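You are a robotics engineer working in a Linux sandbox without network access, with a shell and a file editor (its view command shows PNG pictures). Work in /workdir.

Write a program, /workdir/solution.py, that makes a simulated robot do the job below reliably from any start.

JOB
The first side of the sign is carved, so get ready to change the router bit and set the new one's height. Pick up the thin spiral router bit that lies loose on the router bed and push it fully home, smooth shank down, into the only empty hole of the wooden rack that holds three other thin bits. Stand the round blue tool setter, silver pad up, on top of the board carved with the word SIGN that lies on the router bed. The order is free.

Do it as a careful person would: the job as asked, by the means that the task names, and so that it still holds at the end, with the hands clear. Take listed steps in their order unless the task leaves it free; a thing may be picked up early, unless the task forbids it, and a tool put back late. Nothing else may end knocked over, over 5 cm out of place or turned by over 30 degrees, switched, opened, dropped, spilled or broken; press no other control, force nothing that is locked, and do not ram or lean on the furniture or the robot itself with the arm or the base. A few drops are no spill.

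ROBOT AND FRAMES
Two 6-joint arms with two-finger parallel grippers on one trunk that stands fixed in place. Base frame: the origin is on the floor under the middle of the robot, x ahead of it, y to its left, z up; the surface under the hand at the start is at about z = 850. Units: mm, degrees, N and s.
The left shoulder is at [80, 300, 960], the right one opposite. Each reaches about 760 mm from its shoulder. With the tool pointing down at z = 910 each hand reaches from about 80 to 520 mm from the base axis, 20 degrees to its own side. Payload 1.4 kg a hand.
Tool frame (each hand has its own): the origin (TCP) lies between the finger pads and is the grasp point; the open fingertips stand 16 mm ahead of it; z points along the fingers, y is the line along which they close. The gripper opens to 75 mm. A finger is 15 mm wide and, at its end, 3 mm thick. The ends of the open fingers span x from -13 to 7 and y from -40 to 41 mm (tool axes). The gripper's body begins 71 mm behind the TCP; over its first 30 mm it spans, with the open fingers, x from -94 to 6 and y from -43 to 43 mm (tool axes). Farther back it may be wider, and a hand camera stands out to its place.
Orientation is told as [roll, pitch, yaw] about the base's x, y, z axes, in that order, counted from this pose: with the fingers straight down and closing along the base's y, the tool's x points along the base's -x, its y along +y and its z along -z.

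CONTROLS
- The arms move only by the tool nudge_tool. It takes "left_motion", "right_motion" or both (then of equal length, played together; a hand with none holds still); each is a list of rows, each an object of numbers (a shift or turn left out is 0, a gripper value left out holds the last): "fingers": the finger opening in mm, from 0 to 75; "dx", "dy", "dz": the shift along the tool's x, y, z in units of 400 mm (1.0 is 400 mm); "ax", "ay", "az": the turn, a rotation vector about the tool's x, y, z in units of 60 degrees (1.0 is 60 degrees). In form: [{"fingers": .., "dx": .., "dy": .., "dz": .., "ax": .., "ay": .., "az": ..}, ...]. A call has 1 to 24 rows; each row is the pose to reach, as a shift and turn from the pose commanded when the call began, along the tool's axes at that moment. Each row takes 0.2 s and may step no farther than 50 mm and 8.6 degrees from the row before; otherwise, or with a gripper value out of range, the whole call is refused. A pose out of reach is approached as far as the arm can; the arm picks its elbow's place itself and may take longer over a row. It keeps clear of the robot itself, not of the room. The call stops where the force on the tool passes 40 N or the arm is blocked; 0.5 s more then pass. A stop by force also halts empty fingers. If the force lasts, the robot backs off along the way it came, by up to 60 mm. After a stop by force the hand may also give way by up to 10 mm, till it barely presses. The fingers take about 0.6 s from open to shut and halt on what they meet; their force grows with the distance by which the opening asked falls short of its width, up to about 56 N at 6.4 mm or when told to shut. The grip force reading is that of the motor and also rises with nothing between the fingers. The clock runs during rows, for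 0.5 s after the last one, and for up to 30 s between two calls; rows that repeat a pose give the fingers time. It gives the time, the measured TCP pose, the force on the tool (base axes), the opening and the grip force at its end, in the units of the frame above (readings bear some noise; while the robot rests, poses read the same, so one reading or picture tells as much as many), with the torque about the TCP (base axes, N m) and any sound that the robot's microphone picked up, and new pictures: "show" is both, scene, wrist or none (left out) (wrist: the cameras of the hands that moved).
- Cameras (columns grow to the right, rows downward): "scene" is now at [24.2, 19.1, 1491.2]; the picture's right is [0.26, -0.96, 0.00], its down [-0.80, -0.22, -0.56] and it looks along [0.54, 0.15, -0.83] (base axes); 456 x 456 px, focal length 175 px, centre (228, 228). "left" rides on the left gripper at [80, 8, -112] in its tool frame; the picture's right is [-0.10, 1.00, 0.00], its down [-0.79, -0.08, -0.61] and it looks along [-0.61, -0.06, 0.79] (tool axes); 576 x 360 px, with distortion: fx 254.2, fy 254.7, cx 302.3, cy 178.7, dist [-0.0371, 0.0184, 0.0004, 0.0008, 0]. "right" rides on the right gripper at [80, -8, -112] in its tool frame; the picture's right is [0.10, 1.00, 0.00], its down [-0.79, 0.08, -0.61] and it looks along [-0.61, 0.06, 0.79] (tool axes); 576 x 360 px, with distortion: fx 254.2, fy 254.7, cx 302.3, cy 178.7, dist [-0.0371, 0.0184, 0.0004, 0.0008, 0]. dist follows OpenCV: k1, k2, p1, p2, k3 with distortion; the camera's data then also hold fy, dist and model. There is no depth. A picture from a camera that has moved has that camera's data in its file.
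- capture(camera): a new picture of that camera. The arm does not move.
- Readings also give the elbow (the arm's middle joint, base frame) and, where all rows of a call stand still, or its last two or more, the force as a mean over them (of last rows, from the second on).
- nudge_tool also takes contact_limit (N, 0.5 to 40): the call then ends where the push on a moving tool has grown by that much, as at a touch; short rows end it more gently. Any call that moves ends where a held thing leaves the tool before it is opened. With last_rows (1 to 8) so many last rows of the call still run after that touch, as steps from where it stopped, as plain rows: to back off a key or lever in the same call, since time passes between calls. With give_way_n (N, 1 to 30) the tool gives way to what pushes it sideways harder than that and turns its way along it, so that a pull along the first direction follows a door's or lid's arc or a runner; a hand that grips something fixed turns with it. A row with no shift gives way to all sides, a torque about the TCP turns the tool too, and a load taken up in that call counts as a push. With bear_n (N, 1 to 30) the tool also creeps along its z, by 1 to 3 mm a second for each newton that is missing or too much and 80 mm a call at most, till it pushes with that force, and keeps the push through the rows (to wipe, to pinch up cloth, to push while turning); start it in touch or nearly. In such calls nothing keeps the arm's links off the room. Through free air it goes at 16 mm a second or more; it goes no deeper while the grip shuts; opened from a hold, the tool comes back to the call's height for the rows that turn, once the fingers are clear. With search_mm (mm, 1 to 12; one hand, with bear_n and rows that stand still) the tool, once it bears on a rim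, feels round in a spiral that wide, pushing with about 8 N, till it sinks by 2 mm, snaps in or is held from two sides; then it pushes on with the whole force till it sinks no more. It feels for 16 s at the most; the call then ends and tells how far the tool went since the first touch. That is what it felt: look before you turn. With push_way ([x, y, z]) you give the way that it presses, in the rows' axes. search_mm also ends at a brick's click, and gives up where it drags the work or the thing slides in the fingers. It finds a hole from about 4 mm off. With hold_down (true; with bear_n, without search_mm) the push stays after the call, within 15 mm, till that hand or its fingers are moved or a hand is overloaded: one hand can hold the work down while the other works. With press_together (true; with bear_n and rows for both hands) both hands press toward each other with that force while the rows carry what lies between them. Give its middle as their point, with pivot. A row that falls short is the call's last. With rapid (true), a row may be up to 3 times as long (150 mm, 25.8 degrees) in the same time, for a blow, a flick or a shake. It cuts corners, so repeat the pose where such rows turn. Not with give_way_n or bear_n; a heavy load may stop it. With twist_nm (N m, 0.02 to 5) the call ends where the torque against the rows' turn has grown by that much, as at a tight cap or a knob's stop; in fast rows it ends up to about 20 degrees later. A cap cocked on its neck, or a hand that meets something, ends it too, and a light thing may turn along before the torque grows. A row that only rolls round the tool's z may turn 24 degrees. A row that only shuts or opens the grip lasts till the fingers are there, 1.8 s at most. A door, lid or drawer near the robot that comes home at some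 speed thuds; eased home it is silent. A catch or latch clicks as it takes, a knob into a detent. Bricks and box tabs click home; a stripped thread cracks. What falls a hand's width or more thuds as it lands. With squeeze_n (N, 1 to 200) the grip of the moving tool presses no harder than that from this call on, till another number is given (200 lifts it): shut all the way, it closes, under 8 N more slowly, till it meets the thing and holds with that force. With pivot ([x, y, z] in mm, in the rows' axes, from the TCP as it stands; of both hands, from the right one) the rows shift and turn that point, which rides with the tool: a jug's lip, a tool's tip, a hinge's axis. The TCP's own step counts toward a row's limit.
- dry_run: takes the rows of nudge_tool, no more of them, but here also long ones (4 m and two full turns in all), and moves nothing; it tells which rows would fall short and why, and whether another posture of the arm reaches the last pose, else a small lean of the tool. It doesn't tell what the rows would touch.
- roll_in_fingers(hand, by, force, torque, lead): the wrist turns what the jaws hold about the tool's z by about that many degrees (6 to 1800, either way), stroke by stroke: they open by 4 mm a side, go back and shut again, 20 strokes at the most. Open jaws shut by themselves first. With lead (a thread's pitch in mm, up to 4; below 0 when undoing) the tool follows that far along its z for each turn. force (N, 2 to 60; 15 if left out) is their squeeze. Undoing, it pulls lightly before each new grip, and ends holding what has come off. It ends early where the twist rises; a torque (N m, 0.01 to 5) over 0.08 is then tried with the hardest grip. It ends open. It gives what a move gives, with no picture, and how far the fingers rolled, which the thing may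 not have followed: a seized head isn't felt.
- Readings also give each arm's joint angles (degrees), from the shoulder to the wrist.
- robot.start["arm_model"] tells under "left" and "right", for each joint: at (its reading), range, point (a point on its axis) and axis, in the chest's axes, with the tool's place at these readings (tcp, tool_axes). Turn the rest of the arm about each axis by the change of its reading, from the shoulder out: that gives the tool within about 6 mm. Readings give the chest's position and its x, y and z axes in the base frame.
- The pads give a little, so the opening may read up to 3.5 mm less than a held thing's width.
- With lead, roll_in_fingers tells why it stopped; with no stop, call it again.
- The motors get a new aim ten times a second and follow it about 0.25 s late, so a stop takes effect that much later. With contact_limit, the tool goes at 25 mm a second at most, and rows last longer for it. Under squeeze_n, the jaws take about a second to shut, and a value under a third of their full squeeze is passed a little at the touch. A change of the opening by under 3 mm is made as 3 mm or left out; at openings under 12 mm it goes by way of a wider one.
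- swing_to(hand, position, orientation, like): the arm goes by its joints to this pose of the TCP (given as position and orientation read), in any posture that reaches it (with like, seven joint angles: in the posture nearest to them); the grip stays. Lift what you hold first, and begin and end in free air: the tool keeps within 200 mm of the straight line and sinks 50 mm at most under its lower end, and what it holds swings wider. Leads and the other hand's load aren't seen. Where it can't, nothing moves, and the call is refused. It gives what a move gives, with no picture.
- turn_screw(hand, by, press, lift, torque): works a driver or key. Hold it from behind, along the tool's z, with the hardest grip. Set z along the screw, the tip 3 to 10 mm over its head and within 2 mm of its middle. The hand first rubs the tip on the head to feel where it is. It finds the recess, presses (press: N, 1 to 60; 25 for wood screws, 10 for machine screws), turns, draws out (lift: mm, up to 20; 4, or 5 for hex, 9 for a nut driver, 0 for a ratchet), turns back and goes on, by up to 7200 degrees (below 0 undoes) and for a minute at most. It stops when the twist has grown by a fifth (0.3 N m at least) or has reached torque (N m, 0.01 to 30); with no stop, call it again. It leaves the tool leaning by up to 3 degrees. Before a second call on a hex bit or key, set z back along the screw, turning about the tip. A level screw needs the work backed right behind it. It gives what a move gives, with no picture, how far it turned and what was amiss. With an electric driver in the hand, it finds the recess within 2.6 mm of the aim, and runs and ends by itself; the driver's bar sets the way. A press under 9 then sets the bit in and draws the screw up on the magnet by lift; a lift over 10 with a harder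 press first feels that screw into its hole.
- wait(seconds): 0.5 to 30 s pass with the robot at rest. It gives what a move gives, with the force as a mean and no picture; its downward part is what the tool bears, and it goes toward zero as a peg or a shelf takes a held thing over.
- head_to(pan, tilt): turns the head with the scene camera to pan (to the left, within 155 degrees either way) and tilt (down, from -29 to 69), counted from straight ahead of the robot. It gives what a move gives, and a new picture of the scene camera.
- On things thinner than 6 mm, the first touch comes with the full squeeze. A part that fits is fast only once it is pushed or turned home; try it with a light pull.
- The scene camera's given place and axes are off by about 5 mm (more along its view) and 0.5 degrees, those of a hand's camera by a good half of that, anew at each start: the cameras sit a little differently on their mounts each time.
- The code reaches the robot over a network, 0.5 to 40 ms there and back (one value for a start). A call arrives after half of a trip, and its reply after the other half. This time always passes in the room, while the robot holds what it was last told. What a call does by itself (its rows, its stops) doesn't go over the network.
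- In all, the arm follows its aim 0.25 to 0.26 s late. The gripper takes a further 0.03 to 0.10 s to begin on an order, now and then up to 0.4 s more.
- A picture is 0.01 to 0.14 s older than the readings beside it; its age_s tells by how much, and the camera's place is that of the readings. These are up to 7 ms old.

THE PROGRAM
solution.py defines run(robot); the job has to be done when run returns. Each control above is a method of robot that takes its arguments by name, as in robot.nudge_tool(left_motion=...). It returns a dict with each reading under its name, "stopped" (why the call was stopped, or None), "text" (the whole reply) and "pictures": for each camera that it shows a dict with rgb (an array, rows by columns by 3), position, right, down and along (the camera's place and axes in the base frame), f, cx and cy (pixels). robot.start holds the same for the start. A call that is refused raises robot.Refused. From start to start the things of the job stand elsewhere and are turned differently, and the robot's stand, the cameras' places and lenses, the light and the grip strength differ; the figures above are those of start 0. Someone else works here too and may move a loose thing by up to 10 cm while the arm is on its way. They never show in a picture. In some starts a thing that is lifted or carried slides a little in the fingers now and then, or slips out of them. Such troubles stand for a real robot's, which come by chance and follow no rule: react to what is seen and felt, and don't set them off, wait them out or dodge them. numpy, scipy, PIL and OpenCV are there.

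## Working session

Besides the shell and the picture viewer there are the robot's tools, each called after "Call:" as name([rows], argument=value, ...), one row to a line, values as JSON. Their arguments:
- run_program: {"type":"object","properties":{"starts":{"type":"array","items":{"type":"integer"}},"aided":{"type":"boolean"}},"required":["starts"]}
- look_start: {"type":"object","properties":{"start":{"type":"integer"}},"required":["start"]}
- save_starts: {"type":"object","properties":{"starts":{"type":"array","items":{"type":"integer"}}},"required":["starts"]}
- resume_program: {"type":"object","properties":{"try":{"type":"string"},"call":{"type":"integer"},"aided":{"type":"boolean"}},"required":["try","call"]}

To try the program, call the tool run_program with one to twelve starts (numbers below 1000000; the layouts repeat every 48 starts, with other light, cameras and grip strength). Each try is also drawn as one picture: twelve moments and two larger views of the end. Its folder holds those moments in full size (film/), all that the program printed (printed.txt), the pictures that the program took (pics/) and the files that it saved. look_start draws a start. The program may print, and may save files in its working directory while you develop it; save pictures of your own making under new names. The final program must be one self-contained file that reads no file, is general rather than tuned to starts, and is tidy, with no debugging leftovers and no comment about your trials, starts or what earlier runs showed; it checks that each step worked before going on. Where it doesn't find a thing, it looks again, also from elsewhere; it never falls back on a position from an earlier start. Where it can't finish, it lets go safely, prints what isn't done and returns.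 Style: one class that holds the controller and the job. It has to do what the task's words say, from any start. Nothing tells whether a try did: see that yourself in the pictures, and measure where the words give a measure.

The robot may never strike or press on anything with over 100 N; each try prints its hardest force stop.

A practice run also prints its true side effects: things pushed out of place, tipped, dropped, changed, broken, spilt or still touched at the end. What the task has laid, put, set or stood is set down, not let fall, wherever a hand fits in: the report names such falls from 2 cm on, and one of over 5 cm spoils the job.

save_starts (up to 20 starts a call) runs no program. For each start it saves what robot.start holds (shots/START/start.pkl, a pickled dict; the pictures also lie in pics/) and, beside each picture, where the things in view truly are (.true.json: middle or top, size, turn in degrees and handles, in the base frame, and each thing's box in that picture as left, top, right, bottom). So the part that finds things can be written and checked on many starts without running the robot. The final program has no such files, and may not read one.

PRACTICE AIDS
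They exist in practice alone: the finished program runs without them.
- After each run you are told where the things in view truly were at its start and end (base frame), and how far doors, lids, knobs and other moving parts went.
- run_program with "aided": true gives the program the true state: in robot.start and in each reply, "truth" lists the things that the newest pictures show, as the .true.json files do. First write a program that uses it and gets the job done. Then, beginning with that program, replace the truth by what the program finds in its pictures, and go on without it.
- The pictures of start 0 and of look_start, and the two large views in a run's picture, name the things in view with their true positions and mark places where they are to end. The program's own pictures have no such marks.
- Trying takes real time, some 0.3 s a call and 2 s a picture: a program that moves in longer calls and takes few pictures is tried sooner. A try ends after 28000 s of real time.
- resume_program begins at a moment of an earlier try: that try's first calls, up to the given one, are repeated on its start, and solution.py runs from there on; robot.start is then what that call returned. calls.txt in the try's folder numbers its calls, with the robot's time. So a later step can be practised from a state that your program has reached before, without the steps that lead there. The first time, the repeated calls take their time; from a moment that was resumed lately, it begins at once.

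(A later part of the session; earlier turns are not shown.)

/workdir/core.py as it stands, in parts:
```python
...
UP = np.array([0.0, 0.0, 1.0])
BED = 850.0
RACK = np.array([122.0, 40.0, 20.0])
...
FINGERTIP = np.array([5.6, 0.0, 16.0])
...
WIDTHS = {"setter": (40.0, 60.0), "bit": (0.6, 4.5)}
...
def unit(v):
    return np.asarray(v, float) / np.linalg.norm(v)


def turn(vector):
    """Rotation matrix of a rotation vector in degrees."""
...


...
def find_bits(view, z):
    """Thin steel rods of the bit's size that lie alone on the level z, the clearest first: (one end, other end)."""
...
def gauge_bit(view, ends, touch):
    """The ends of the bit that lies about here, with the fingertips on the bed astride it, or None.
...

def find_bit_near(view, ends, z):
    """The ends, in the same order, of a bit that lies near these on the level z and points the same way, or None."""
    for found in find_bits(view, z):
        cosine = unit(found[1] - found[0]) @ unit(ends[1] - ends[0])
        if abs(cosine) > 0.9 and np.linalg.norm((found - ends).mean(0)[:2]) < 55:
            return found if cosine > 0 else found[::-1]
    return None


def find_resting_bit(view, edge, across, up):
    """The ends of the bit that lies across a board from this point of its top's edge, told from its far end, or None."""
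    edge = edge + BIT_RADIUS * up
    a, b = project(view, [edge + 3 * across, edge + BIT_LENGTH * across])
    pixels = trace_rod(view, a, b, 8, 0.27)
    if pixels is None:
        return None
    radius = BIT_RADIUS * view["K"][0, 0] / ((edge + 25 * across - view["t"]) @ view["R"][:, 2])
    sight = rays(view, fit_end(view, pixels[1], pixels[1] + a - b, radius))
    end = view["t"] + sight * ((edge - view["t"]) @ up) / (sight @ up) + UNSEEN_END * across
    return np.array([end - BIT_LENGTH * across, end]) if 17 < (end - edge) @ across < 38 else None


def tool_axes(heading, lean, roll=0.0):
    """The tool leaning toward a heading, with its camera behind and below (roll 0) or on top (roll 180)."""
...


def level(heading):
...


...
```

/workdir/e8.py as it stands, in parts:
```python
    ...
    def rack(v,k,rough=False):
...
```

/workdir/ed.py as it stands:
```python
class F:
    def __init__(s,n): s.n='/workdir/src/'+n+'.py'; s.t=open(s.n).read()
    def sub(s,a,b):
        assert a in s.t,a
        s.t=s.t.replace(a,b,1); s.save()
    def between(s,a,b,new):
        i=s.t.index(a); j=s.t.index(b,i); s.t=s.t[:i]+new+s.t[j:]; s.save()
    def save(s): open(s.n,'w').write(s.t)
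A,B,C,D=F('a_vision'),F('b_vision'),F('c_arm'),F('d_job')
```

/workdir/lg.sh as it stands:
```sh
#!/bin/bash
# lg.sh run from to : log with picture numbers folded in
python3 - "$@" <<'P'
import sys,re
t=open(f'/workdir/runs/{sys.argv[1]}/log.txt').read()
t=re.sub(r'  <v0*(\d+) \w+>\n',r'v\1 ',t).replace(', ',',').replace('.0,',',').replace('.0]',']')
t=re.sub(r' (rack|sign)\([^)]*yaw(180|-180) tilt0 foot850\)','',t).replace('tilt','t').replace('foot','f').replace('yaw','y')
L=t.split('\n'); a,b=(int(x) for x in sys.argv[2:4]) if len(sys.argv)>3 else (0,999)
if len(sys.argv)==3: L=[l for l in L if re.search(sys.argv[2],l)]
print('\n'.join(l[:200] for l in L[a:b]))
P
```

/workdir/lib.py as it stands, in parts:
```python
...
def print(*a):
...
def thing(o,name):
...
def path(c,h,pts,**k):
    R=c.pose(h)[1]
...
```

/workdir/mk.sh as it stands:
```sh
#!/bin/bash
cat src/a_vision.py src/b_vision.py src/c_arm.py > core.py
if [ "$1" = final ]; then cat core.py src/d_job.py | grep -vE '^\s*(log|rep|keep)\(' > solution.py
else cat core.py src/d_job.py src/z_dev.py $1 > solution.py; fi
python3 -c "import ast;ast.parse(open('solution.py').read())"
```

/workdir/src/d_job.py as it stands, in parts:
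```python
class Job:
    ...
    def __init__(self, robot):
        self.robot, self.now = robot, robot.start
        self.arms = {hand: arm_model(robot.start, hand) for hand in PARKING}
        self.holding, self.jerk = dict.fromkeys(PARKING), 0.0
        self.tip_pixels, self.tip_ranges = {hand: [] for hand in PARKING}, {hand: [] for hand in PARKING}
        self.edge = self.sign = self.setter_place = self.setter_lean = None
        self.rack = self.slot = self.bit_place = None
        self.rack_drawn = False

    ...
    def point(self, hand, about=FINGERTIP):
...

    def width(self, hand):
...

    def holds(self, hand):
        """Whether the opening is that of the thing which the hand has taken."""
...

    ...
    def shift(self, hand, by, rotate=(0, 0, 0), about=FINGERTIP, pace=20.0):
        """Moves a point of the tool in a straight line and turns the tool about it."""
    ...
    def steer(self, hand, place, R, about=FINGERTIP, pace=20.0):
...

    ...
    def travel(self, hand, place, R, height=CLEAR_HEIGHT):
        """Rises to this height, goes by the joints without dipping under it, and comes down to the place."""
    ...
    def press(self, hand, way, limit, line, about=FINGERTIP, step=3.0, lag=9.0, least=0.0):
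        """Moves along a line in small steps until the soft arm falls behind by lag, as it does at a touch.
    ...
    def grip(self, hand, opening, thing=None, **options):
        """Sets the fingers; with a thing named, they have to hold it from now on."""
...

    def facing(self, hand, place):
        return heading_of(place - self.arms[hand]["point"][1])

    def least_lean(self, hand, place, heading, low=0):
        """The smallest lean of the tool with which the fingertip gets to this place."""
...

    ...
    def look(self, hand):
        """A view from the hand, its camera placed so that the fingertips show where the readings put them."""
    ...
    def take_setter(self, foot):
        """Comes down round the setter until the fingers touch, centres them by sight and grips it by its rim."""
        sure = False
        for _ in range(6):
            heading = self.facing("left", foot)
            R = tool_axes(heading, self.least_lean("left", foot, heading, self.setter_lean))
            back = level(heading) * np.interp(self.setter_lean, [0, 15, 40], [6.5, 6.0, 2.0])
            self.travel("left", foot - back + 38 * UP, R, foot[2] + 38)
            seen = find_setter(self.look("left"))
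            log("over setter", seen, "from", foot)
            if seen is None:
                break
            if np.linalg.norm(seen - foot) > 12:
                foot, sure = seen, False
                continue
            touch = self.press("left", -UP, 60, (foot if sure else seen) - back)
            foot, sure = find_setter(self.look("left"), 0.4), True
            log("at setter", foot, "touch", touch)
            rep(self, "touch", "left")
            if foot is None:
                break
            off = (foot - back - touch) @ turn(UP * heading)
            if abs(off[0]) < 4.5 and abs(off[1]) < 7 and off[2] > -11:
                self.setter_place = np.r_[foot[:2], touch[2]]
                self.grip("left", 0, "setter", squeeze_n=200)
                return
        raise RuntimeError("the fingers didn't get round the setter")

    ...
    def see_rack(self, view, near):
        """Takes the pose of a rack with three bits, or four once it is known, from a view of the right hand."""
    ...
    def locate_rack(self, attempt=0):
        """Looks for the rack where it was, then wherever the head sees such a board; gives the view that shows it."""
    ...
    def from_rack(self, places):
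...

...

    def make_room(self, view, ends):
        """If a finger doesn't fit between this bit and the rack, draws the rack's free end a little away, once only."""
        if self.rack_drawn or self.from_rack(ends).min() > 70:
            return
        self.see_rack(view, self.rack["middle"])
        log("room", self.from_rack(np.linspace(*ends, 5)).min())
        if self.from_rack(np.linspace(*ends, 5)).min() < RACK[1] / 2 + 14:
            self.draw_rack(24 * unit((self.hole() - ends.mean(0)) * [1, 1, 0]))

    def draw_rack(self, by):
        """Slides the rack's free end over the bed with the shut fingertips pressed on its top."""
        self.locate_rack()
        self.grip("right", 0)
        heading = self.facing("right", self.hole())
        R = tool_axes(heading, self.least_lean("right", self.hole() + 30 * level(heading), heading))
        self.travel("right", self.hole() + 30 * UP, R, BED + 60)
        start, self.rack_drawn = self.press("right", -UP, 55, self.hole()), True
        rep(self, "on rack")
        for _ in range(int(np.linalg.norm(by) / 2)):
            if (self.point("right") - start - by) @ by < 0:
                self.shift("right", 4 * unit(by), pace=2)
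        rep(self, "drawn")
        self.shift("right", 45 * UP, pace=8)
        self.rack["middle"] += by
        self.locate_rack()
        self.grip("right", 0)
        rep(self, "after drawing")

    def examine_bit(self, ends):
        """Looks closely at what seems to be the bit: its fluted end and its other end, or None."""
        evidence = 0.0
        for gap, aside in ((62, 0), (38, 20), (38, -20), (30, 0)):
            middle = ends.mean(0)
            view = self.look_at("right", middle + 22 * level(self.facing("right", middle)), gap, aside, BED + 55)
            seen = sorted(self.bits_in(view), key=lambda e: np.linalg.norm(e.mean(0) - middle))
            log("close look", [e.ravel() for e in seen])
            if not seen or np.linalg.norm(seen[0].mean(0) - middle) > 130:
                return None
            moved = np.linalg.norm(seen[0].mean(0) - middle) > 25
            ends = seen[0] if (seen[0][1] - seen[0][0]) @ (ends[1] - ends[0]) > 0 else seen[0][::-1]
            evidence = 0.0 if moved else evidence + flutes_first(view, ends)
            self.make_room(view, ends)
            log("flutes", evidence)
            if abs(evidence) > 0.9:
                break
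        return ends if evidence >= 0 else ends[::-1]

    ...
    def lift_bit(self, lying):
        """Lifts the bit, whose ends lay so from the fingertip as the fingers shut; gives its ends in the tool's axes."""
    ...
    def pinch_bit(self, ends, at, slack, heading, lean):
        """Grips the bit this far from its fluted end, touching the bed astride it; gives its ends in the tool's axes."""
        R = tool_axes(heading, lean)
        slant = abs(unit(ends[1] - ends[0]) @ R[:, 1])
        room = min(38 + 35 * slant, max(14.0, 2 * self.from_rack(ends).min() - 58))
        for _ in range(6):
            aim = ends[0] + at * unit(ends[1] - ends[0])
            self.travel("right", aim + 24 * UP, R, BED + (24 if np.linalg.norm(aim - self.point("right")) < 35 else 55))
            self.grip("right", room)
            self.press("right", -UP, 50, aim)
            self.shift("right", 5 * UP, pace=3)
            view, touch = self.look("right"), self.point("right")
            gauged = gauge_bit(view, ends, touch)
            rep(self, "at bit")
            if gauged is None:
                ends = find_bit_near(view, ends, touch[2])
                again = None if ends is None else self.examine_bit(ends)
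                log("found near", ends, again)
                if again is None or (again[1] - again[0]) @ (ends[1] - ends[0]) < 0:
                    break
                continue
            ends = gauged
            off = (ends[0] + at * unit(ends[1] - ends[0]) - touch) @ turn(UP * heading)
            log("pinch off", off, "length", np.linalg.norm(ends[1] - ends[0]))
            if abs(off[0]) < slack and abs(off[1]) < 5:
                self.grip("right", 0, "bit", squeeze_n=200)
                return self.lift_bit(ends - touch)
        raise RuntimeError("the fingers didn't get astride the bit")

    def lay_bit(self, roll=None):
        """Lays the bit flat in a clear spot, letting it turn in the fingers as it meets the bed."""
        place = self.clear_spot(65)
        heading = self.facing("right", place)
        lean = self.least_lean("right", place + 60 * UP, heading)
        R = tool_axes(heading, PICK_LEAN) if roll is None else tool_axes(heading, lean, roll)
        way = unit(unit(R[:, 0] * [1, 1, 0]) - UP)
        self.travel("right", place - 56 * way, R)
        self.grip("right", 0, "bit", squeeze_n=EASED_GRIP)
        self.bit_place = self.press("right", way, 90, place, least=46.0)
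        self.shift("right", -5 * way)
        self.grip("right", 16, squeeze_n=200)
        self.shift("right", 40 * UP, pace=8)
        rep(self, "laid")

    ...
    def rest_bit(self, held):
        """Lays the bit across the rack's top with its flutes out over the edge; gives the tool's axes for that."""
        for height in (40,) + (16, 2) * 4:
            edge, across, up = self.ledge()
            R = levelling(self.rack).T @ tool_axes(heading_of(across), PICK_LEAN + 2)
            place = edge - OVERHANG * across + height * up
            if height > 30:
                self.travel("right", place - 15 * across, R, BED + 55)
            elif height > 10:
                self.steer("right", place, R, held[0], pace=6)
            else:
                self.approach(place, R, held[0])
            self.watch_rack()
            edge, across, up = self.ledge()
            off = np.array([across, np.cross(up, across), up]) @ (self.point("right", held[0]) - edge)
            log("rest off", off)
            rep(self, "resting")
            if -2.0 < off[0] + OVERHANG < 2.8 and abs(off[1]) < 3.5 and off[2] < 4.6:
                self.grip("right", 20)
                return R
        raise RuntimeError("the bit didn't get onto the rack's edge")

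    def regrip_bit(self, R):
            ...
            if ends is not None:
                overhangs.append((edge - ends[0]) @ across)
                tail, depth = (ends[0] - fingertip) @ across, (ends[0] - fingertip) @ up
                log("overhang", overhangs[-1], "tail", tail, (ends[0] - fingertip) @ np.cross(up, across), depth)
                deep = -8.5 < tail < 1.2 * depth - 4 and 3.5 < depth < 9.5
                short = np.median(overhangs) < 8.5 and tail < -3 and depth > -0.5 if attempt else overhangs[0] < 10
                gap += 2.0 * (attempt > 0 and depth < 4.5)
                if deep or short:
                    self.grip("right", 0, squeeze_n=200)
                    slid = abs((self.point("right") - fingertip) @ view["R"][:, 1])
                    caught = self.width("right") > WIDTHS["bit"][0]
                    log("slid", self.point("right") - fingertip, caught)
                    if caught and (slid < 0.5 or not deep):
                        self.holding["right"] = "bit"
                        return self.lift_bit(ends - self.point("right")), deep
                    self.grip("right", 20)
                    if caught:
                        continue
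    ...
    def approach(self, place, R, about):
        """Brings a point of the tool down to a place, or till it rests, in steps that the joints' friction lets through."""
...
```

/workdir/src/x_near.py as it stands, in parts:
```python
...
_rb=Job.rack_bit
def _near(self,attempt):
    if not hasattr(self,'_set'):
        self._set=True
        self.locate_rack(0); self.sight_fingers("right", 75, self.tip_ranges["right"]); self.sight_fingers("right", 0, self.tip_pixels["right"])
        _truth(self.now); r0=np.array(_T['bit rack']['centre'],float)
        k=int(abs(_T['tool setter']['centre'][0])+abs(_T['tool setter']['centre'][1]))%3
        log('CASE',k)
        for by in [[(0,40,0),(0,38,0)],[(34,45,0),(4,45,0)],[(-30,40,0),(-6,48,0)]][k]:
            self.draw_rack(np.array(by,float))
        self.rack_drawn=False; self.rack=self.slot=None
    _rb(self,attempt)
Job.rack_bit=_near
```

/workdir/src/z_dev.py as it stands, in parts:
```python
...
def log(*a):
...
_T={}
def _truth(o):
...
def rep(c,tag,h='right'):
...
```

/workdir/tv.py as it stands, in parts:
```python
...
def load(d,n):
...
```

Call:
run_program(starts=[5,30,25,42], aided=true)

```text
start 5: the program ran to its end; ended at 462 s after 413 calls; force stops 0; side effects: none; picture: runs/045_start5/film.png
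truly, at the start (base frame, mm): front bit rack hole top [580.0, -278.0, 854.0], turned 180.0 degrees; tool setter middle [585.0, 99.0, 858.0], turned 4.0 degrees; carved sign middle [622.0, 383.0, 856.0], turned 147.0 degrees; bit rack middle [580.0, -320.0, 860.0], turned 180.0 degrees; tool setter pad middle [585.0, 99.0, 868.0], slid to -0.0 (shut 0.0, open 3.0); collet spanner middle [773.0, -348.0, 852.0], turned 0.0 degrees; hold-down clamp middle [761.0, 171.0, 860.0], turned 91.0 degrees; pin block middle [755.0, -125.0, 860.0], turned -90.0 degrees; program dial middle [735.0, -565.0, 909.0], turned to 180.0 degrees (shut 0.0, open 180.0)
truly, at the end (base frame, mm): spiral router bit middle [577.0, -239.0, 873.0], turned -173.0 degrees; front bit rack hole top [576.0, -239.0, 854.0], turned -176.0 degrees; tool setter middle [585.0, 99.0, 858.0], turned 4.0 degrees; carved sign middle [622.0, 383.0, 856.0], turned 147.0 degrees; engraving router bit middle [578.0, -267.0, 873.0], turned -176.0 degrees; ball-nose router bit middle [580.0, -296.0, 873.0], turned -176.0 degrees; bit rack middle [579.0, -281.0, 860.0], turned -176.0 degrees; fine router bit middle [581.0, -324.0, 873.0], turned -177.0 degrees; locating pin middle [710.0, -125.0, 876.0], turned -90.0 degrees; locating pin middle [740.0, -125.0, 876.0], turned -90.0 degrees; collet spanner middle [773.0, -348.0, 852.0], turned 0.0 degrees; pin block middle [755.0, -125.0, 860.0], turned -90.0 degrees; locating pin middle [770.0, -125.0, 876.0], turned -90.0 degrees; down jog key middle [716.0, -508.0, 903.0], slid to -0.0 (shut 0.0, open 3.0); locating pin middle [800.0, -125.0, 876.0], turned -90.0 degrees; marker pen middle [844.0, -228.0, 859.0], turned -84.0 degrees
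truly, parts that move: tool setter pad slides from 0 (shut) to 3 (open) mm: -0 at the start, -0 to -0 on the way, -0 at the end; program dial turns from 0 (shut) to 180 (open) degrees: 180 at the start, 180 to 180 on the way, 180 at the end; home key slides from 0 (shut) to 3 (open) mm: -0 at the start, -0 to -0 on the way, -0 at the end; pause key slides from 0 (shut) to 3 (open) mm: -0 at the start, -0 to -0 on the way, -0 at the end; power switch turns from 0 (shut) to 90 (open) degrees: 0 at the start, 0 to 0 on the way, 0 at the end; start key slides from 0 (shut) to 3 (open) mm: -0 at the start, -0 to -0 on the way, -0 at the end; emergency stop button slides from 0 (shut) to 8 (open) mm: 0 at the start, 0 to 0 on the way, 0 at the end; down jog key slides from 0 (shut) to 3 (open) mm: -0 at the start, -0 to -0 on the way, -0 at the end

start 30: the program ran to its end; ended at 282 s after 257 calls; force stops 0; side effects: none; picture: runs/045_start30/film.png
truly, at the start (base frame, mm): spiral router bit middle [469.0, -180.0, 852.0], turned 90.0 degrees; front bit rack hole top [480.0, -278.0, 854.0], turned 180.0 degrees; tool setter middle [504.0, 187.0, 858.0], turned -14.0 degrees; carved sign middle [449.0, 417.0, 856.0], turned 49.0 degrees; engraving router bit middle [480.0, -306.0, 873.0], turned 180.0 degrees; bit rack middle [480.0, -320.0, 860.0], turned 180.0 degrees; ball-nose router bit middle [480.0, -334.0, 873.0], turned 180.0 degrees; tool setter pad middle [504.0, 187.0, 868.0], slid to -0.0 (shut 0.0, open 3.0); forward jog key middle [620.0, -453.0, 903.0], slid to -0.0 (shut 0.0, open 3.0); left jog key middle [645.0, -426.0, 903.0], slid to -0.0 (shut 0.0, open 3.0); locating pin middle [610.0, -125.0, 876.0], turned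 -90.0 degrees; collet spanner middle [673.0, -348.0, 852.0], turned 0.0 degrees; hold-down clamp middle [661.0, 171.0, 860.0], turned 91.0 degrees; down jog key middle [616.0, -508.0, 903.0], slid to -0.0 (shut 0.0, open 3.0); locating pin middle [640.0, -125.0, 876.0], turned -90.0 degrees; right jog key middle [645.0, -480.0, 903.0], slid to -0.0 (shut 0.0, open 3.0)
truly, at the end (base frame, mm): front bit rack hole top [479.0, -269.0, 854.0], turned -178.0 degrees; tool setter middle [504.0, 187.0, 858.0], turned -14.0 degrees; carved sign middle [449.0, 417.0, 856.0], turned 49.0 degrees; locating pin middle [610.0, -125.0, 876.0], turned -90.0 degrees; locating pin middle [640.0, -125.0, 876.0], turned -90.0 degrees; pin block middle [655.0, -125.0, 860.0], turned -90.0 degrees; locating pin middle [670.0, -125.0, 876.0], turned -90.0 degrees; engraving router bit middle [480.0, -297.0, 873.0], turned 157.0 degrees; bit rack middle [481.0, -311.0, 860.0], turned -178.0 degrees; ball-nose router bit middle [482.0, -325.0, 873.0], turned 161.0 degrees; locating pin middle [700.0, -125.0, 876.0], turned -90.0 degrees; fine router bit middle [482.0, -353.0, 873.0], turned -162.0 degrees; tool setter pad middle [504.0, 187.0, 868.0], slid to -0.0 (shut 0.0, open 3.0); marker pen middle [744.0, -228.0, 859.0], turned -84.0 degrees; collet spanner middle [673.0, -348.0, 852.0], turned 0.0 degrees; hold-down clamp middle [661.0, 171.0, 860.0], turned 91.0 degrees
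truly, parts that move: tool setter pad slides from 0 (shut) to 3 (open) mm: -0 at the start, -0 to -0 on the way, -0 at the end; forward jog key slides from 0 (shut) to 3 (open) mm: -0 at the start, -0 to -0 on the way, -0 at the end; left jog key slides from 0 (shut) to 3 (open) mm: -0 at the start, -0 to -0 on the way, -0 at the end; down jog key slides from 0 (shut) to 3 (open) mm: -0 at the start, -0 to -0 on the way, -0 at the end; right jog key slides from 0 (shut) to 3 (open) mm: -0 at the start, -0 to -0 on the way, -0 at the end; home key slides from 0 (shut) to 3 (open) mm: -0 at the start, -0 to -0 on the way, -0 at the end; up jog key slides from 0 (shut) to 3 (open) mm: -0 at the start, -0 to -0 on the way, -0 at the end; program dial turns from 0 (shut) to 180 (open) degrees: 180 at the start, 180 to 180 on the way, 180 at the end
Not done: the spiral bit is not home in the rack (the fingers didn't get astride the bit).

start 25: the program ran to its end; ended at 299 s after 260 calls; force stops 0; side effects: none; picture: runs/045_start25/film.png
truly, at the start (base frame, mm): spiral router bit middle [419.0, -130.0, 852.0], turned 90.0 degrees; front bit rack hole top [430.0, -228.0, 854.0], turned 180.0 degrees; tool setter middle [507.0, 122.0, 858.0], turned 124.0 degrees; carved sign middle [397.0, 431.0, 856.0], turned -154.0 degrees; fine router bit middle [430.0, -312.0, 873.0], turned 180.0 degrees; ball-nose router bit middle [430.0, -284.0, 873.0], turned 180.0 degrees; bit rack middle [430.0, -270.0, 860.0], turned 180.0 degrees; engraving router bit middle [430.0, -256.0, 873.0], turned 180.0 degrees; tool setter pad middle [507.0, 122.0, 868.0], slid to -0.0 (shut 0.0, open 3.0); hold-down clamp middle [611.0, 221.0, 860.0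], turned 91.0 degrees; collet spanner middle [623.0, -298.0, 852.0], turned 0.0 degrees; down jog key middle [566.0, -458.0, 903.0], slid to -0.0 (shut 0.0, open 3.0); right jog key middle [595.0, -430.0, 903.0], slid to -0.0 (shut 0.0, open 3.0); up jog key middle [622.0, -458.0, 903.0], slid to -0.0 (shut 0.0, open 3.0); locating pin middle [560.0, -75.0, 876.0], turned -90.0 degrees; program dial middle [585.0, -515.0, 909.0], turned to 180.0 degrees (shut 0.0, open 180.0)
truly, at the end (base frame, mm): spiral router bit middle [428.0, -219.0, 873.0], turned -119.0 degrees; front bit rack hole top [427.0, -219.0, 854.0], turned -178.0 degrees; tool setter middle [507.0, 122.0, 858.0], turned 124.0 degrees; carved sign middle [397.0, 431.0, 856.0], turned -154.0 degrees; engraving router bit middle [428.0, -247.0, 873.0], turned -178.0 degrees; ball-nose router bit middle [430.0, -275.0, 873.0], turned -178.0 degrees; fine router bit middle [431.0, -303.0, 873.0], turned -178.0 degrees; bit rack middle [429.0, -261.0, 860.0], turned -178.0 degrees; forward jog key middle [570.0, -403.0, 903.0], slid to -0.0 (shut 0.0, open 3.0); collet spanner middle [623.0, -298.0, 852.0], turned 0.0 degrees; down jog key middle [566.0, -458.0, 903.0], slid to -0.0 (shut 0.0, open 3.0); right jog key middle [595.0, -430.0, 903.0], slid to -0.0 (shut 0.0, open 3.0); pin block middle [605.0, -75.0, 860.0], turned -90.0 degrees; up jog key middle [622.0, -458.0, 903.0], slid to -0.0 (shut 0.0, open 3.0); locating pin middle [620.0, -75.0, 876.0], turned -90.0 degrees; program dial middle [585.0, -515.0, 909.0], turned to 180.0 degrees (shut 0.0, open 180.0)
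truly, parts that move: tool setter pad slides from 0 (shut) to 3 (open) mm: -0 at the start, -0 to -0 on the way, -0 at the end; down jog key slides from 0 (shut) to 3 (open) mm: -0 at the start, -0 to -0 on the way, -0 at the end; right jog key slides from 0 (shut) to 3 (open) mm: -0 at the start, -0 to -0 on the way, -0 at the end; up jog key slides from 0 (shut) to 3 (open) mm: -0 at the start, -0 to -0 on the way, -0 at the end; program dial turns from 0 (shut) to 180 (open) degrees: 180 at the start, 180 to 180 on the way, 180 at the end; forward jog key slides from 0 (shut) to 3 (open) mm: -0 at the start, -0 to -0 on the way, -0 at the end; left jog key slides from 0 (shut) to 3 (open) mm: -0 at the start, -0 to -0 on the way, -0 at the end; power switch turns from 0 (shut) to 90 (open) degrees: 0 at the start, 0 to 0 on the way, 0 at the end

start 42: the program ran to its end; ended at 484 s after 438 calls; force stops 0; side effects: none; picture: runs/045_start42/film.png
truly, at the start (base frame, mm): spiral router bit middle [469.0, -130.0, 852.0], turned 90.0 degrees; front bit rack hole top [480.0, -228.0, 854.0], turned 180.0 degrees; tool setter middle [377.0, 244.0, 858.0], turned -100.0 degrees; carved sign middle [438.0, 453.0, 856.0], turned 153.0 degrees; tool setter pad middle [377.0, 244.0, 868.0], slid to -0.0 (shut 0.0, open 3.0); fine router bit middle [480.0, -312.0, 873.0], turned 180.0 degrees; ball-nose router bit middle [480.0, -284.0, 873.0], turned 180.0 degrees; bit rack middle [480.0, -270.0, 860.0], turned 180.0 degrees; engraving router bit middle [480.0, -256.0, 873.0], turned 180.0 degrees; down jog key middle [616.0, -458.0, 903.0], slid to -0.0 (shut 0.0, open 3.0); hold-down clamp middle [661.0, 221.0, 860.0], turned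 91.0 degrees; right jog key middle [645.0, -430.0, 903.0], slid to -0.0 (shut 0.0, open 3.0); collet spanner middle [673.0, -298.0, 852.0], turned 0.0 degrees; back jog key middle [670.0, -403.0, 903.0], slid to -0.0 (shut 0.0, open 3.0); locating pin middle [610.0, -75.0, 876.0], turned -90.0 degrees; up jog key middle [672.0, -458.0, 903.0], slid to -0.0 (shut 0.0, open 3.0)
truly, at the end (base frame, mm): spiral router bit middle [474.0, -221.0, 873.0], turned -168.0 degrees; front bit rack hole top [473.0, -221.0, 854.0], turned -176.0 degrees; tool setter middle [377.0, 244.0, 858.0], turned -100.0 degrees; carved sign middle [438.0, 453.0, 856.0], turned 153.0 degrees; engraving router bit middle [475.0, -249.0, 873.0], turned -176.0 degrees; ball-nose router bit middle [477.0, -277.0, 873.0], turned -176.0 degrees; fine router bit middle [479.0, -305.0, 873.0], turned -176.0 degrees; bit rack middle [476.0, -263.0, 860.0], turned -176.0 degrees; forward jog key middle [620.0, -403.0, 903.0], slid to -0.0 (shut 0.0, open 3.0); down jog key middle [616.0, -458.0, 903.0], slid to -0.0 (shut 0.0, open 3.0); right jog key middle [645.0, -430.0, 903.0], slid to -0.0 (shut 0.0, open 3.0); collet spanner middle [673.0, -298.0, 852.0], turned 0.0 degrees; locating pin middle [610.0, -75.0, 876.0], turned -90.0 degrees; locating pin middle [640.0, -75.0, 876.0], turned -90.0 degrees; up jog key middle [672.0, -458.0, 903.0], slid to -0.0 (shut 0.0, open 3.0); pin block middle [655.0, -75.0, 860.0], turned -90.0 degrees
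truly, parts that move: tool setter pad slides from 0 (shut) to 3 (open) mm: -0 at the start, -0 to -0 on the way, -0 at the end; down jog key slides from 0 (shut) to 3 (open) mm: -0 at the start, -0 to -0 on the way, -0 at the end; right jog key slides from 0 (shut) to 3 (open) mm: -0 at the start, -0 to -0 on the way, -0 at the end; back jog key slides from 0 (shut) to 3 (open) mm: -0 at the start, -0 to -0 on the way, -0 at the end; up jog key slides from 0 (shut) to 3 (open) mm: -0 at the start, -0 to -0 on the way, -0 at the end; home key slides from 0 (shut) to 3 (open) mm: -0 at the start, -0 to -0 on the way, -0 at the end; program dial turns from 0 (shut) to 180 (open) degrees: 180 at the start, 180 to 180 on the way, 180 at the end; forward jog key slides from 0 (shut) to 3 (open) mm: -0 at the start, -0 to -0 on the way, -0 at the end
```

```bash
cd /workdir && for s in 5 30 25 42; do echo == $s; ./lg.sh 045_start$s 'CASE|room|on rack|drawn|after draw|found near|plain|TROUBLE|laid' | cut -c1-170 | head -20; done
```

```text
== 5
v3 v4 CASE 0
 [53s] on rack ft [582.9,-279.4,870.1] [0.1,-22.4,2.3] w 0.0  bit(569,-180,852 y90 t90 f850)
 [63s] drawn ft [582.1,-238.7,864.1] [-0.2,-22.2,2.4] w 0.0  bit(569,-180,852 y90 t90 f850)
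 [72s] after drawing ft [564.3,-282.5,950.7] [0.1,-20.9,1.9] w 0.0  bit(569,-180,852 y90 t90 f850)
 [92s] on rack ft [583.3,-272,870.3] [0,-22.2,3.2] w 0.0  bit(569,-180,852 y90 t90 f850)
 [103s] drawn ft [583.7,-232.1,869.8] [-0.7,-22.9,3.6] w 0.0  bit(569,-180,852 y90 t90 f850)
 [113s] after drawing ft [565.3,-276.2,959.6] [0.1,-21.2,2.9] w 0.0  bit(569,-180,852 y90 t90 f850)
room 53.096
room 53.758
found near None None
TROUBLE the fingers didn't get astride the bit
room 51.074
room 53.754
plain grasp 36 -30 0
TROUBLE a place is out of the right hand's reach
 [247s] laid ft [473.4,-222.3,884.3] [0.1,-37.9,11.3] w 15.8  bit(476,-220,851 y100 t90 f849)
== 30
v3 CASE 1
 [52s] on rack ft [493.3,-268.8,869.4] [0.5,-4.3,4.2] w 0.0  bit(469,-180,852 y90 t90 f850)
 [66s] drawn ft [530.9,-225.5,856.3] [-0.4,-4.3,4.8] w 0.0  bit(469,-180,852 y90 t90 f850) rack(480,-315,860 y-178 t0 f850)
 [75s] after drawing ft [519.8,-265.9,961.8] [0.1,-15.7,4.3] w 0.0  bit(469,-180,852 y90 t90 f850) rack(480,-315,860 y-178 t0 f850)
 [98s] on rack ft [491.9,-268.5,869.6] [-0.2,-4.3,4.3] w 0.0  bit(469,-180,852 y90 t90 f850) rack(480,-315,860 y-178 t0 f850)
 [110s] drawn ft [494.2,-220.2,855.9] [-0.6,-3.4,5] w 0.0  bit(469,-180,852 y90 t90 f850) rack(481,-311,860 y-178 t0 f850)
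 [119s] after drawing ft [494.2,-264.9,964.9] [0.1,-12.9,4.8] w 0.0  bit(469,-180,852 y90 t90 f850) rack(481,-311,860 y-178 t0 f850)
found near None None
TROUBLE the fingers didn't get astride the bit
found near None None
TROUBLE the fingers didn't get astride the bit
TROUBLE the bit is not in the fingers
found near None None
TROUBLE the fingers didn't get astride the bit
== 25
v3 CASE 2
 [49s] on rack ft [435.5,-223.4,868.8] [-0.2,-0.3,12.2] w 0.0  bit(419,-130,852 y90 t90 f850)
 [62s] drawn ft [403,-181,859.1] [-0.6,0.1,12.6] w 0.0  bit(419,-130,852 y90 t90 f850) rack(426,-264,860 y-177 t0 f850)
 [72s] after drawing ft [412.3,-223.8,958.5] [0.2,-3.2,12.9] w 0.0  bit(419,-130,852 y90 t90 f850) rack(426,-264,860 y-177 t0 f850)
 [92s] on rack ft [429.9,-218.3,868.8] [0,-0.6,13.2] w 0.0  bit(419,-130,852 y90 t90 f850) rack(426,-264,860 y-177 t0 f850)
 [105s] drawn ft [421,-169.8,858.1] [-0.4,0.1,13.6] w 0.0  bit(419,-130,852 y90 t90 f850) rack(426,-262,860 y-176 t0 f850)
 [114s] after drawing ft [434.2,-210.3,961.2] [0,-3.4,14.4] w 0.0  bit(419,-130,852 y90 t90 f850) rack(426,-262,860 y-176 t0 f850)
== 42
v3 CASE 0
 [50s] on rack ft [480.3,-228.8,869.4] [0.1,-2.5,10.2] w 0.0  bit(469,-130,852 y90 t90 f850)
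 [60s] drawn ft [477.9,-188.5,861.6] [-0.4,-1.8,10.5] w 0.0  bit(469,-130,852 y90 t90 f850)
 [70s] after drawing ft [483.2,-231.1,960] [0,-9.8,9.8] w 0.0  bit(469,-130,852 y90 t90 f850)
 [90s] on rack ft [480,-222.5,869.9] [0,-2.5,10.9] w 0.0  bit(469,-130,852 y90 t90 f850)
 [101s] drawn ft [478.6,-182.8,861.1] [-0.4,-1.8,11.1] w 0.0  bit(469,-130,852 y90 t90 f850)
 [110s] after drawing ft [482.6,-226,962.5] [0.2,-10,10.5] w 0.0  bit(469,-130,852 y90 t90 f850)
```

```bash
cd /workdir && ./lg.sh 045_start30 'close look|at bit|pinch off|found near|TROUBLE|search' | cut -c1-170 | head -30; ./lg.sh 045_start5 'close look|at bit|pinch off|found near|TROUBLE|plain|pinched|trouble' | cut -c1-170 | head -18
```

```text
search None [[491.4,-166.4,851.6]]
v10 close look [[464.5,-158.3,851.6,503.8,-158.4,851.6]]
v11 close look [[461.9,-133.1,851.6,500.4,-134.7,851.6]]
v12  [157s] at bit ft [470.2,-133.7,864.4] [0.7,-39.6,-2.9] w 38.0  bit(473,-121,851 y-109 t90 f849) rack(481,-311,860 y-178 t0 f850)
found near None None
TROUBLE the fingers didn't get astride the bit
search None [[498,-102,851.6]]
v14 close look [[470.2,-86.7,851.6,507.5,-99,851.6]]
v15  [184s] at bit ft [478.6,-88.8,862.7] [2.1,-39.3,-19.6] w 38.0  bit(473,-121,851 y-109 t90 f849) rack(481,-311,860 y-178 t0 f850)
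found near None None
TROUBLE the fingers didn't get astride the bit
search None []
v17 search [488.9,-92.8,851.6] [[483.9,-96.9,851.6]]
v18 close look [[467.6,-91.3,851.6,504.3,-104.1,851.6],[615.5,-122.2,851.6,620.9,-80.5,851.6]]
v19  [211s] at bit ft [473.9,-93.2,865.4] [1.5,-38.8,-20.6] w 38.0  bit(473,-121,851 y-109 t90 f849) rack(481,-311,860 y-178 t0 f850)
pinch off [-29.97,-12.04,4.44] length 37.476
v20  [231s] at bit ft [441.5,-94.1,861.2] [1,-38.7,-19.9] w 38.0  bit(473,-121,851 y-109 t90 f849) rack(481,-311,860 y-178 t0 f850)
pinch off [15.77,-1.54,0.7] length 37.848
v21  [247s] at bit ft [456.1,-100.6,861.3] [0.3,-38.6,-19.3] w 38.0  bit(473,-121,851 y-109 t90 f849) rack(481,-311,860 y-178 t0 f850)
pinch off [-1.32,-1.24,1.68] length 37.894
TROUBLE the bit is not in the fingers
search None [[499.5,-97.9,851.6]]
v23 close look [[470.6,-83.3,851.6,506.9,-99.3,851.6],[621.2,-115.2,851.6,625.5,-71.3,851.6]]
v24  [279s] at bit ft [477.5,-86.7,860.5] [1.5,-39.3,-24.7] w 38.0  bit(473,-121,851 y-114 t90 f849) rack(481,-311,860 y-178 t0 f850)
found near None None
TROUBLE the fingers didn't get astride the bit
v11 close look [[553.4,-178.4,851.6,591.8,-177.8,851.6]]
v12  [155s] at bit ft [560.8,-178.1,850.8] [0,-39.6,0.6] w 38.0  bit(650,-214,851 y97 t90 f849)
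found near None None
TROUBLE the fingers didn't get astride the bit
 [155s] trouble ft [560.8,-178.1,850.8] [0,-39.6,0.6] w 38.0  bit(650,-214,851 y97 t90 f849)
v14 close look []
v15 close look [[634.8,-218.2,851.6,671.9,-213.4,851.6]]
plain grasp 36 -30 0
v16  [196s] at bit ft [655.6,-216.2,850.7] [-0.2,-38.8,-23.1] w 49.3  bit(650,-214,851 y97 t90 f849)
pinch off [-6.32,0.73,1.85] length 37.681
v17  [212s] at bit ft [649.8,-214,851.3] [-0.2,-35.5,-22.5] w 49.3  bit(650,-214,851 y97 t90 f849)
pinch off [1.07,0.01,1.56] length 37.715
 [214s] pinched ft [654,-214,853] [0.1,-36.6,-22.7] w 1.4  bit(652,-213,852 y65 t89 f849)
TROUBLE a place is out of the right hand's reach
 [218s] trouble ft [634,-216.2,956.7] [0.6,-37.7,-22.9] w 1.4  bit(632,-217,956 y65 t88 f953)
v20 close look [[459.3,-222.4,851.6,495.9,-215.1,851.6]]
v21 close look [[459,-223.6,851.6,495.1,-216.6,851.6]]
v22  [282s] at bit ft [466.3,-222.1,850.8] [0.2,-39.2,10.6] w 38.0  bit(476,-220,851 y100 t90 f849)
```

```bash
cd /workdir && python3 sv.py 045_start30 3 1 - 14 15 19 20 23 24; cat > /tmp/t.py <<'EOF'
import sys; sys.path.insert(0,'/workdir')
from tv import *
for n in (15,19,24):
    v=load('045_start30',n); touch=v['ft']
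    print(n,'find',[(x-touch).round(1).tolist() for x in find_bits(v,touch[2])], (v['t']-touch).round(1))
EOF
python3 /tmp/t.py
```

```text
15 find [] [-134.5   35.5   51.1]
19 find [] [-133.    38.9   52.5]
24 find [] [-130.2   48.7   51.1]
```

View /workdir/v/a.png

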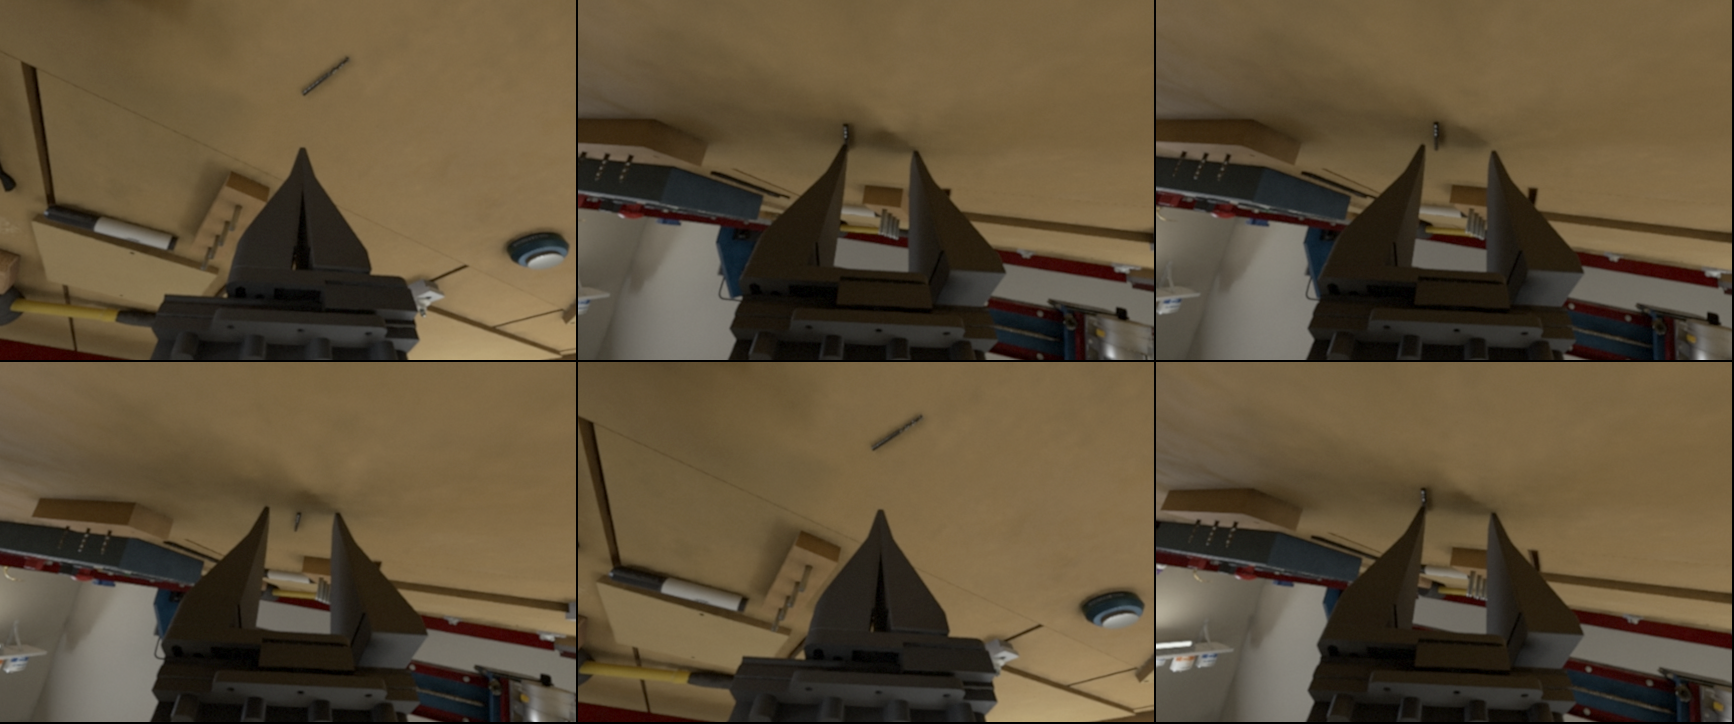

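```bash
cd /workdir && cat > /tmp/e.py <<'EOF'
import sys; sys.path.insert(0,'/workdir')
from ed import *
B.between('''def find_bit_near(''','''def find_resting_bit(''','''def sideways_to_bit(view, ends):
    """The level shift across the line of sight that brings these ends onto a bit that lies near them the same way."""
    side = unit(np.cross(ends.mean(0) - view["t"], UP))
    for found in find_bits(view, BED):
        off = (found - ends).mean(0)
        if abs(unit(found[1] - found[0]) @ unit(ends[1] - ends[0])) > 0.9 and abs(off @ side) < 30 and np.linalg.norm(off) < 60:
            return side * (off @ side)
    return np.zeros(3)


''')
D.between('''    def make_room(self''','''    def examine_bit(''','''    def make_room(self, view, ends):
        """If a finger doesn't fit between this bit and the rack, slides the rack a little away from it, once only."""
        if self.rack_slid or self.from_rack(ends).min() > 70:
            return
        self.see_rack(view, self.rack["middle"])
        log("room", self.from_rack(np.linspace(*ends, 5)).min())
        if self.from_rack(np.linspace(*ends, 5)).min() < RACK[1] / 2 + 14:
            along = unit(self.rack["axes"][:, 0] * [1, 1, 0])
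            self.slide_rack(along * np.sign(along @ (self.rack["middle"] - ends.mean(0))))

    def slide_rack(self, way, distance=26.0):
        """Feels for the rack's top at one end, then pushes that end's face with the shut fingertips, well over the bed."""
        self.locate_rack()
        self.grip("right", 0)
        end = self.rack["middle"] - RACK[0] / 2 * way
        heading = self.facing("right", end)
        R = tool_axes(heading, self.least_lean("right", end + 30 * level(heading), heading))
        self.travel("right", end + 15 * way + 30 * UP, R, BED + 60)
        end[2] = self.press("right", -UP, 55, end + 15 * way)[2] - 0.4 * RACK[2]
        rep(self, "on rack")
        self.shift("right", 24 * UP, pace=8)
        self.shift("right", -34 * way, pace=8)
        self.approach(end - 19 * way, R, FINGERTIP)
        rep(self, "beside")
        self.rack_slid = True
        for _ in range(25):
            off = end + (distance - 5) * way - self.point("right")
            if off @ way > 1:
                self.shift("right", np.r_[4 * unit(off[:2]), np.clip(off[2] / 2, -2, 2)], pace=2)
        rep(self, "slid rack")
        self.shift("right", 55 * UP - 12 * way, pace=8)
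        self.rack["middle"] += distance * way
        self.locate_rack()
        self.grip("right", 0)
        rep(self, "after sliding")

''')
D.sub('self.rack_drawn = False','self.rack_slid = False')
D.sub('''    def facing(self, hand, place):''','''    def seize(self, hand, thing):
        """Shuts the fingers with all their force; tells whether they have the thing."""
        self.grip(hand, 0, squeeze_n=200)
        self.holding[hand] = thing if WIDTHS[thing][0] < self.width(hand) < WIDTHS[thing][1] else None
        return self.holds(hand)

    def facing(self, hand, place):''')
D.between('''        for _ in range(6):
            aim = ends[0] + at''','''        raise RuntimeError("the fingers didn't get astride the bit")''','''        aim, relief = lambda: ends[0] + at * unit(ends[1] - ends[0]), 5.0
        for attempt in range(7):
            self.travel("right", aim() + 24 * UP, R, BED + (24 if np.linalg.norm(aim() - self.point("right")) < 45 else 55))
            self.grip("right", room)
            if attempt == 0:
                ends = ends + sideways_to_bit(self.look("right"), ends)
                log("sideways", aim() - self.point("right"))
                self.steer("right", aim() + 24 * UP, R, pace=6)
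            self.press("right", -UP, 50, aim())
            self.shift("right", relief * UP, pace=3)
            touch = self.point("right")
            ends = gauge_bit(self.look("right"), ends, touch)
            rep(self, "at bit")
            if ends is None:
                break
            off = (aim() - touch) @ turn(UP * heading)
            log("pinch off", off, "length", np.linalg.norm(ends[1] - ends[0]))
            if abs(off[0]) < slack and abs(off[1]) < 5:
                if self.seize("right", "bit"):
                    return self.lift_bit(ends - touch)
                log("missed")
                self.grip("right", room)
                relief /= 2
''')
D.between('''                    self.grip("right", 0, squeeze_n=200)
                    slid =''','''                    self.grip("right", 20)
                    if caught''','''                    caught = self.seize("right", "bit")
                    log("slid", self.point("right") - fingertip, caught)
                    if caught and (not deep or abs((self.point("right") - fingertip) @ view["R"][:, 1]) < 0.5):
                        return self.lift_bit(ends - self.point("right")), deep
''')
D.sub('''        lean = self.least_lean("right", place + 60 * UP, heading)''','''        lean = self.least_lean("right", place + 40 * level(heading) + 85 * UP, heading)''')
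EOF
python3 /tmp/e.py; python3 - <<'EOF'
p='/workdir/src/x_near.py'; t=open(p).read()
i=t.index("        k=int("); j=t.index("    _rb(self")
t=t[:i]+'''        _truth(self.now)
        for dist in (40.0,None):
            along=unit(self.rack["axes"][:,0]*[1,1,0]); along*=np.sign(along[1])
            if dist is None:
                _truth(self.now); dist=r0[1]+79-_T['bit rack']['centre'][1]
            log('CASE',dist)
            self.slide_rack(along,dist)
        self.rack_slid=False; self.rack=self.slot=None
'''+t[j:]
open(p,'w').write(t)
EOF
./mk.sh src/x_near.py
```

```text
(no output)
```

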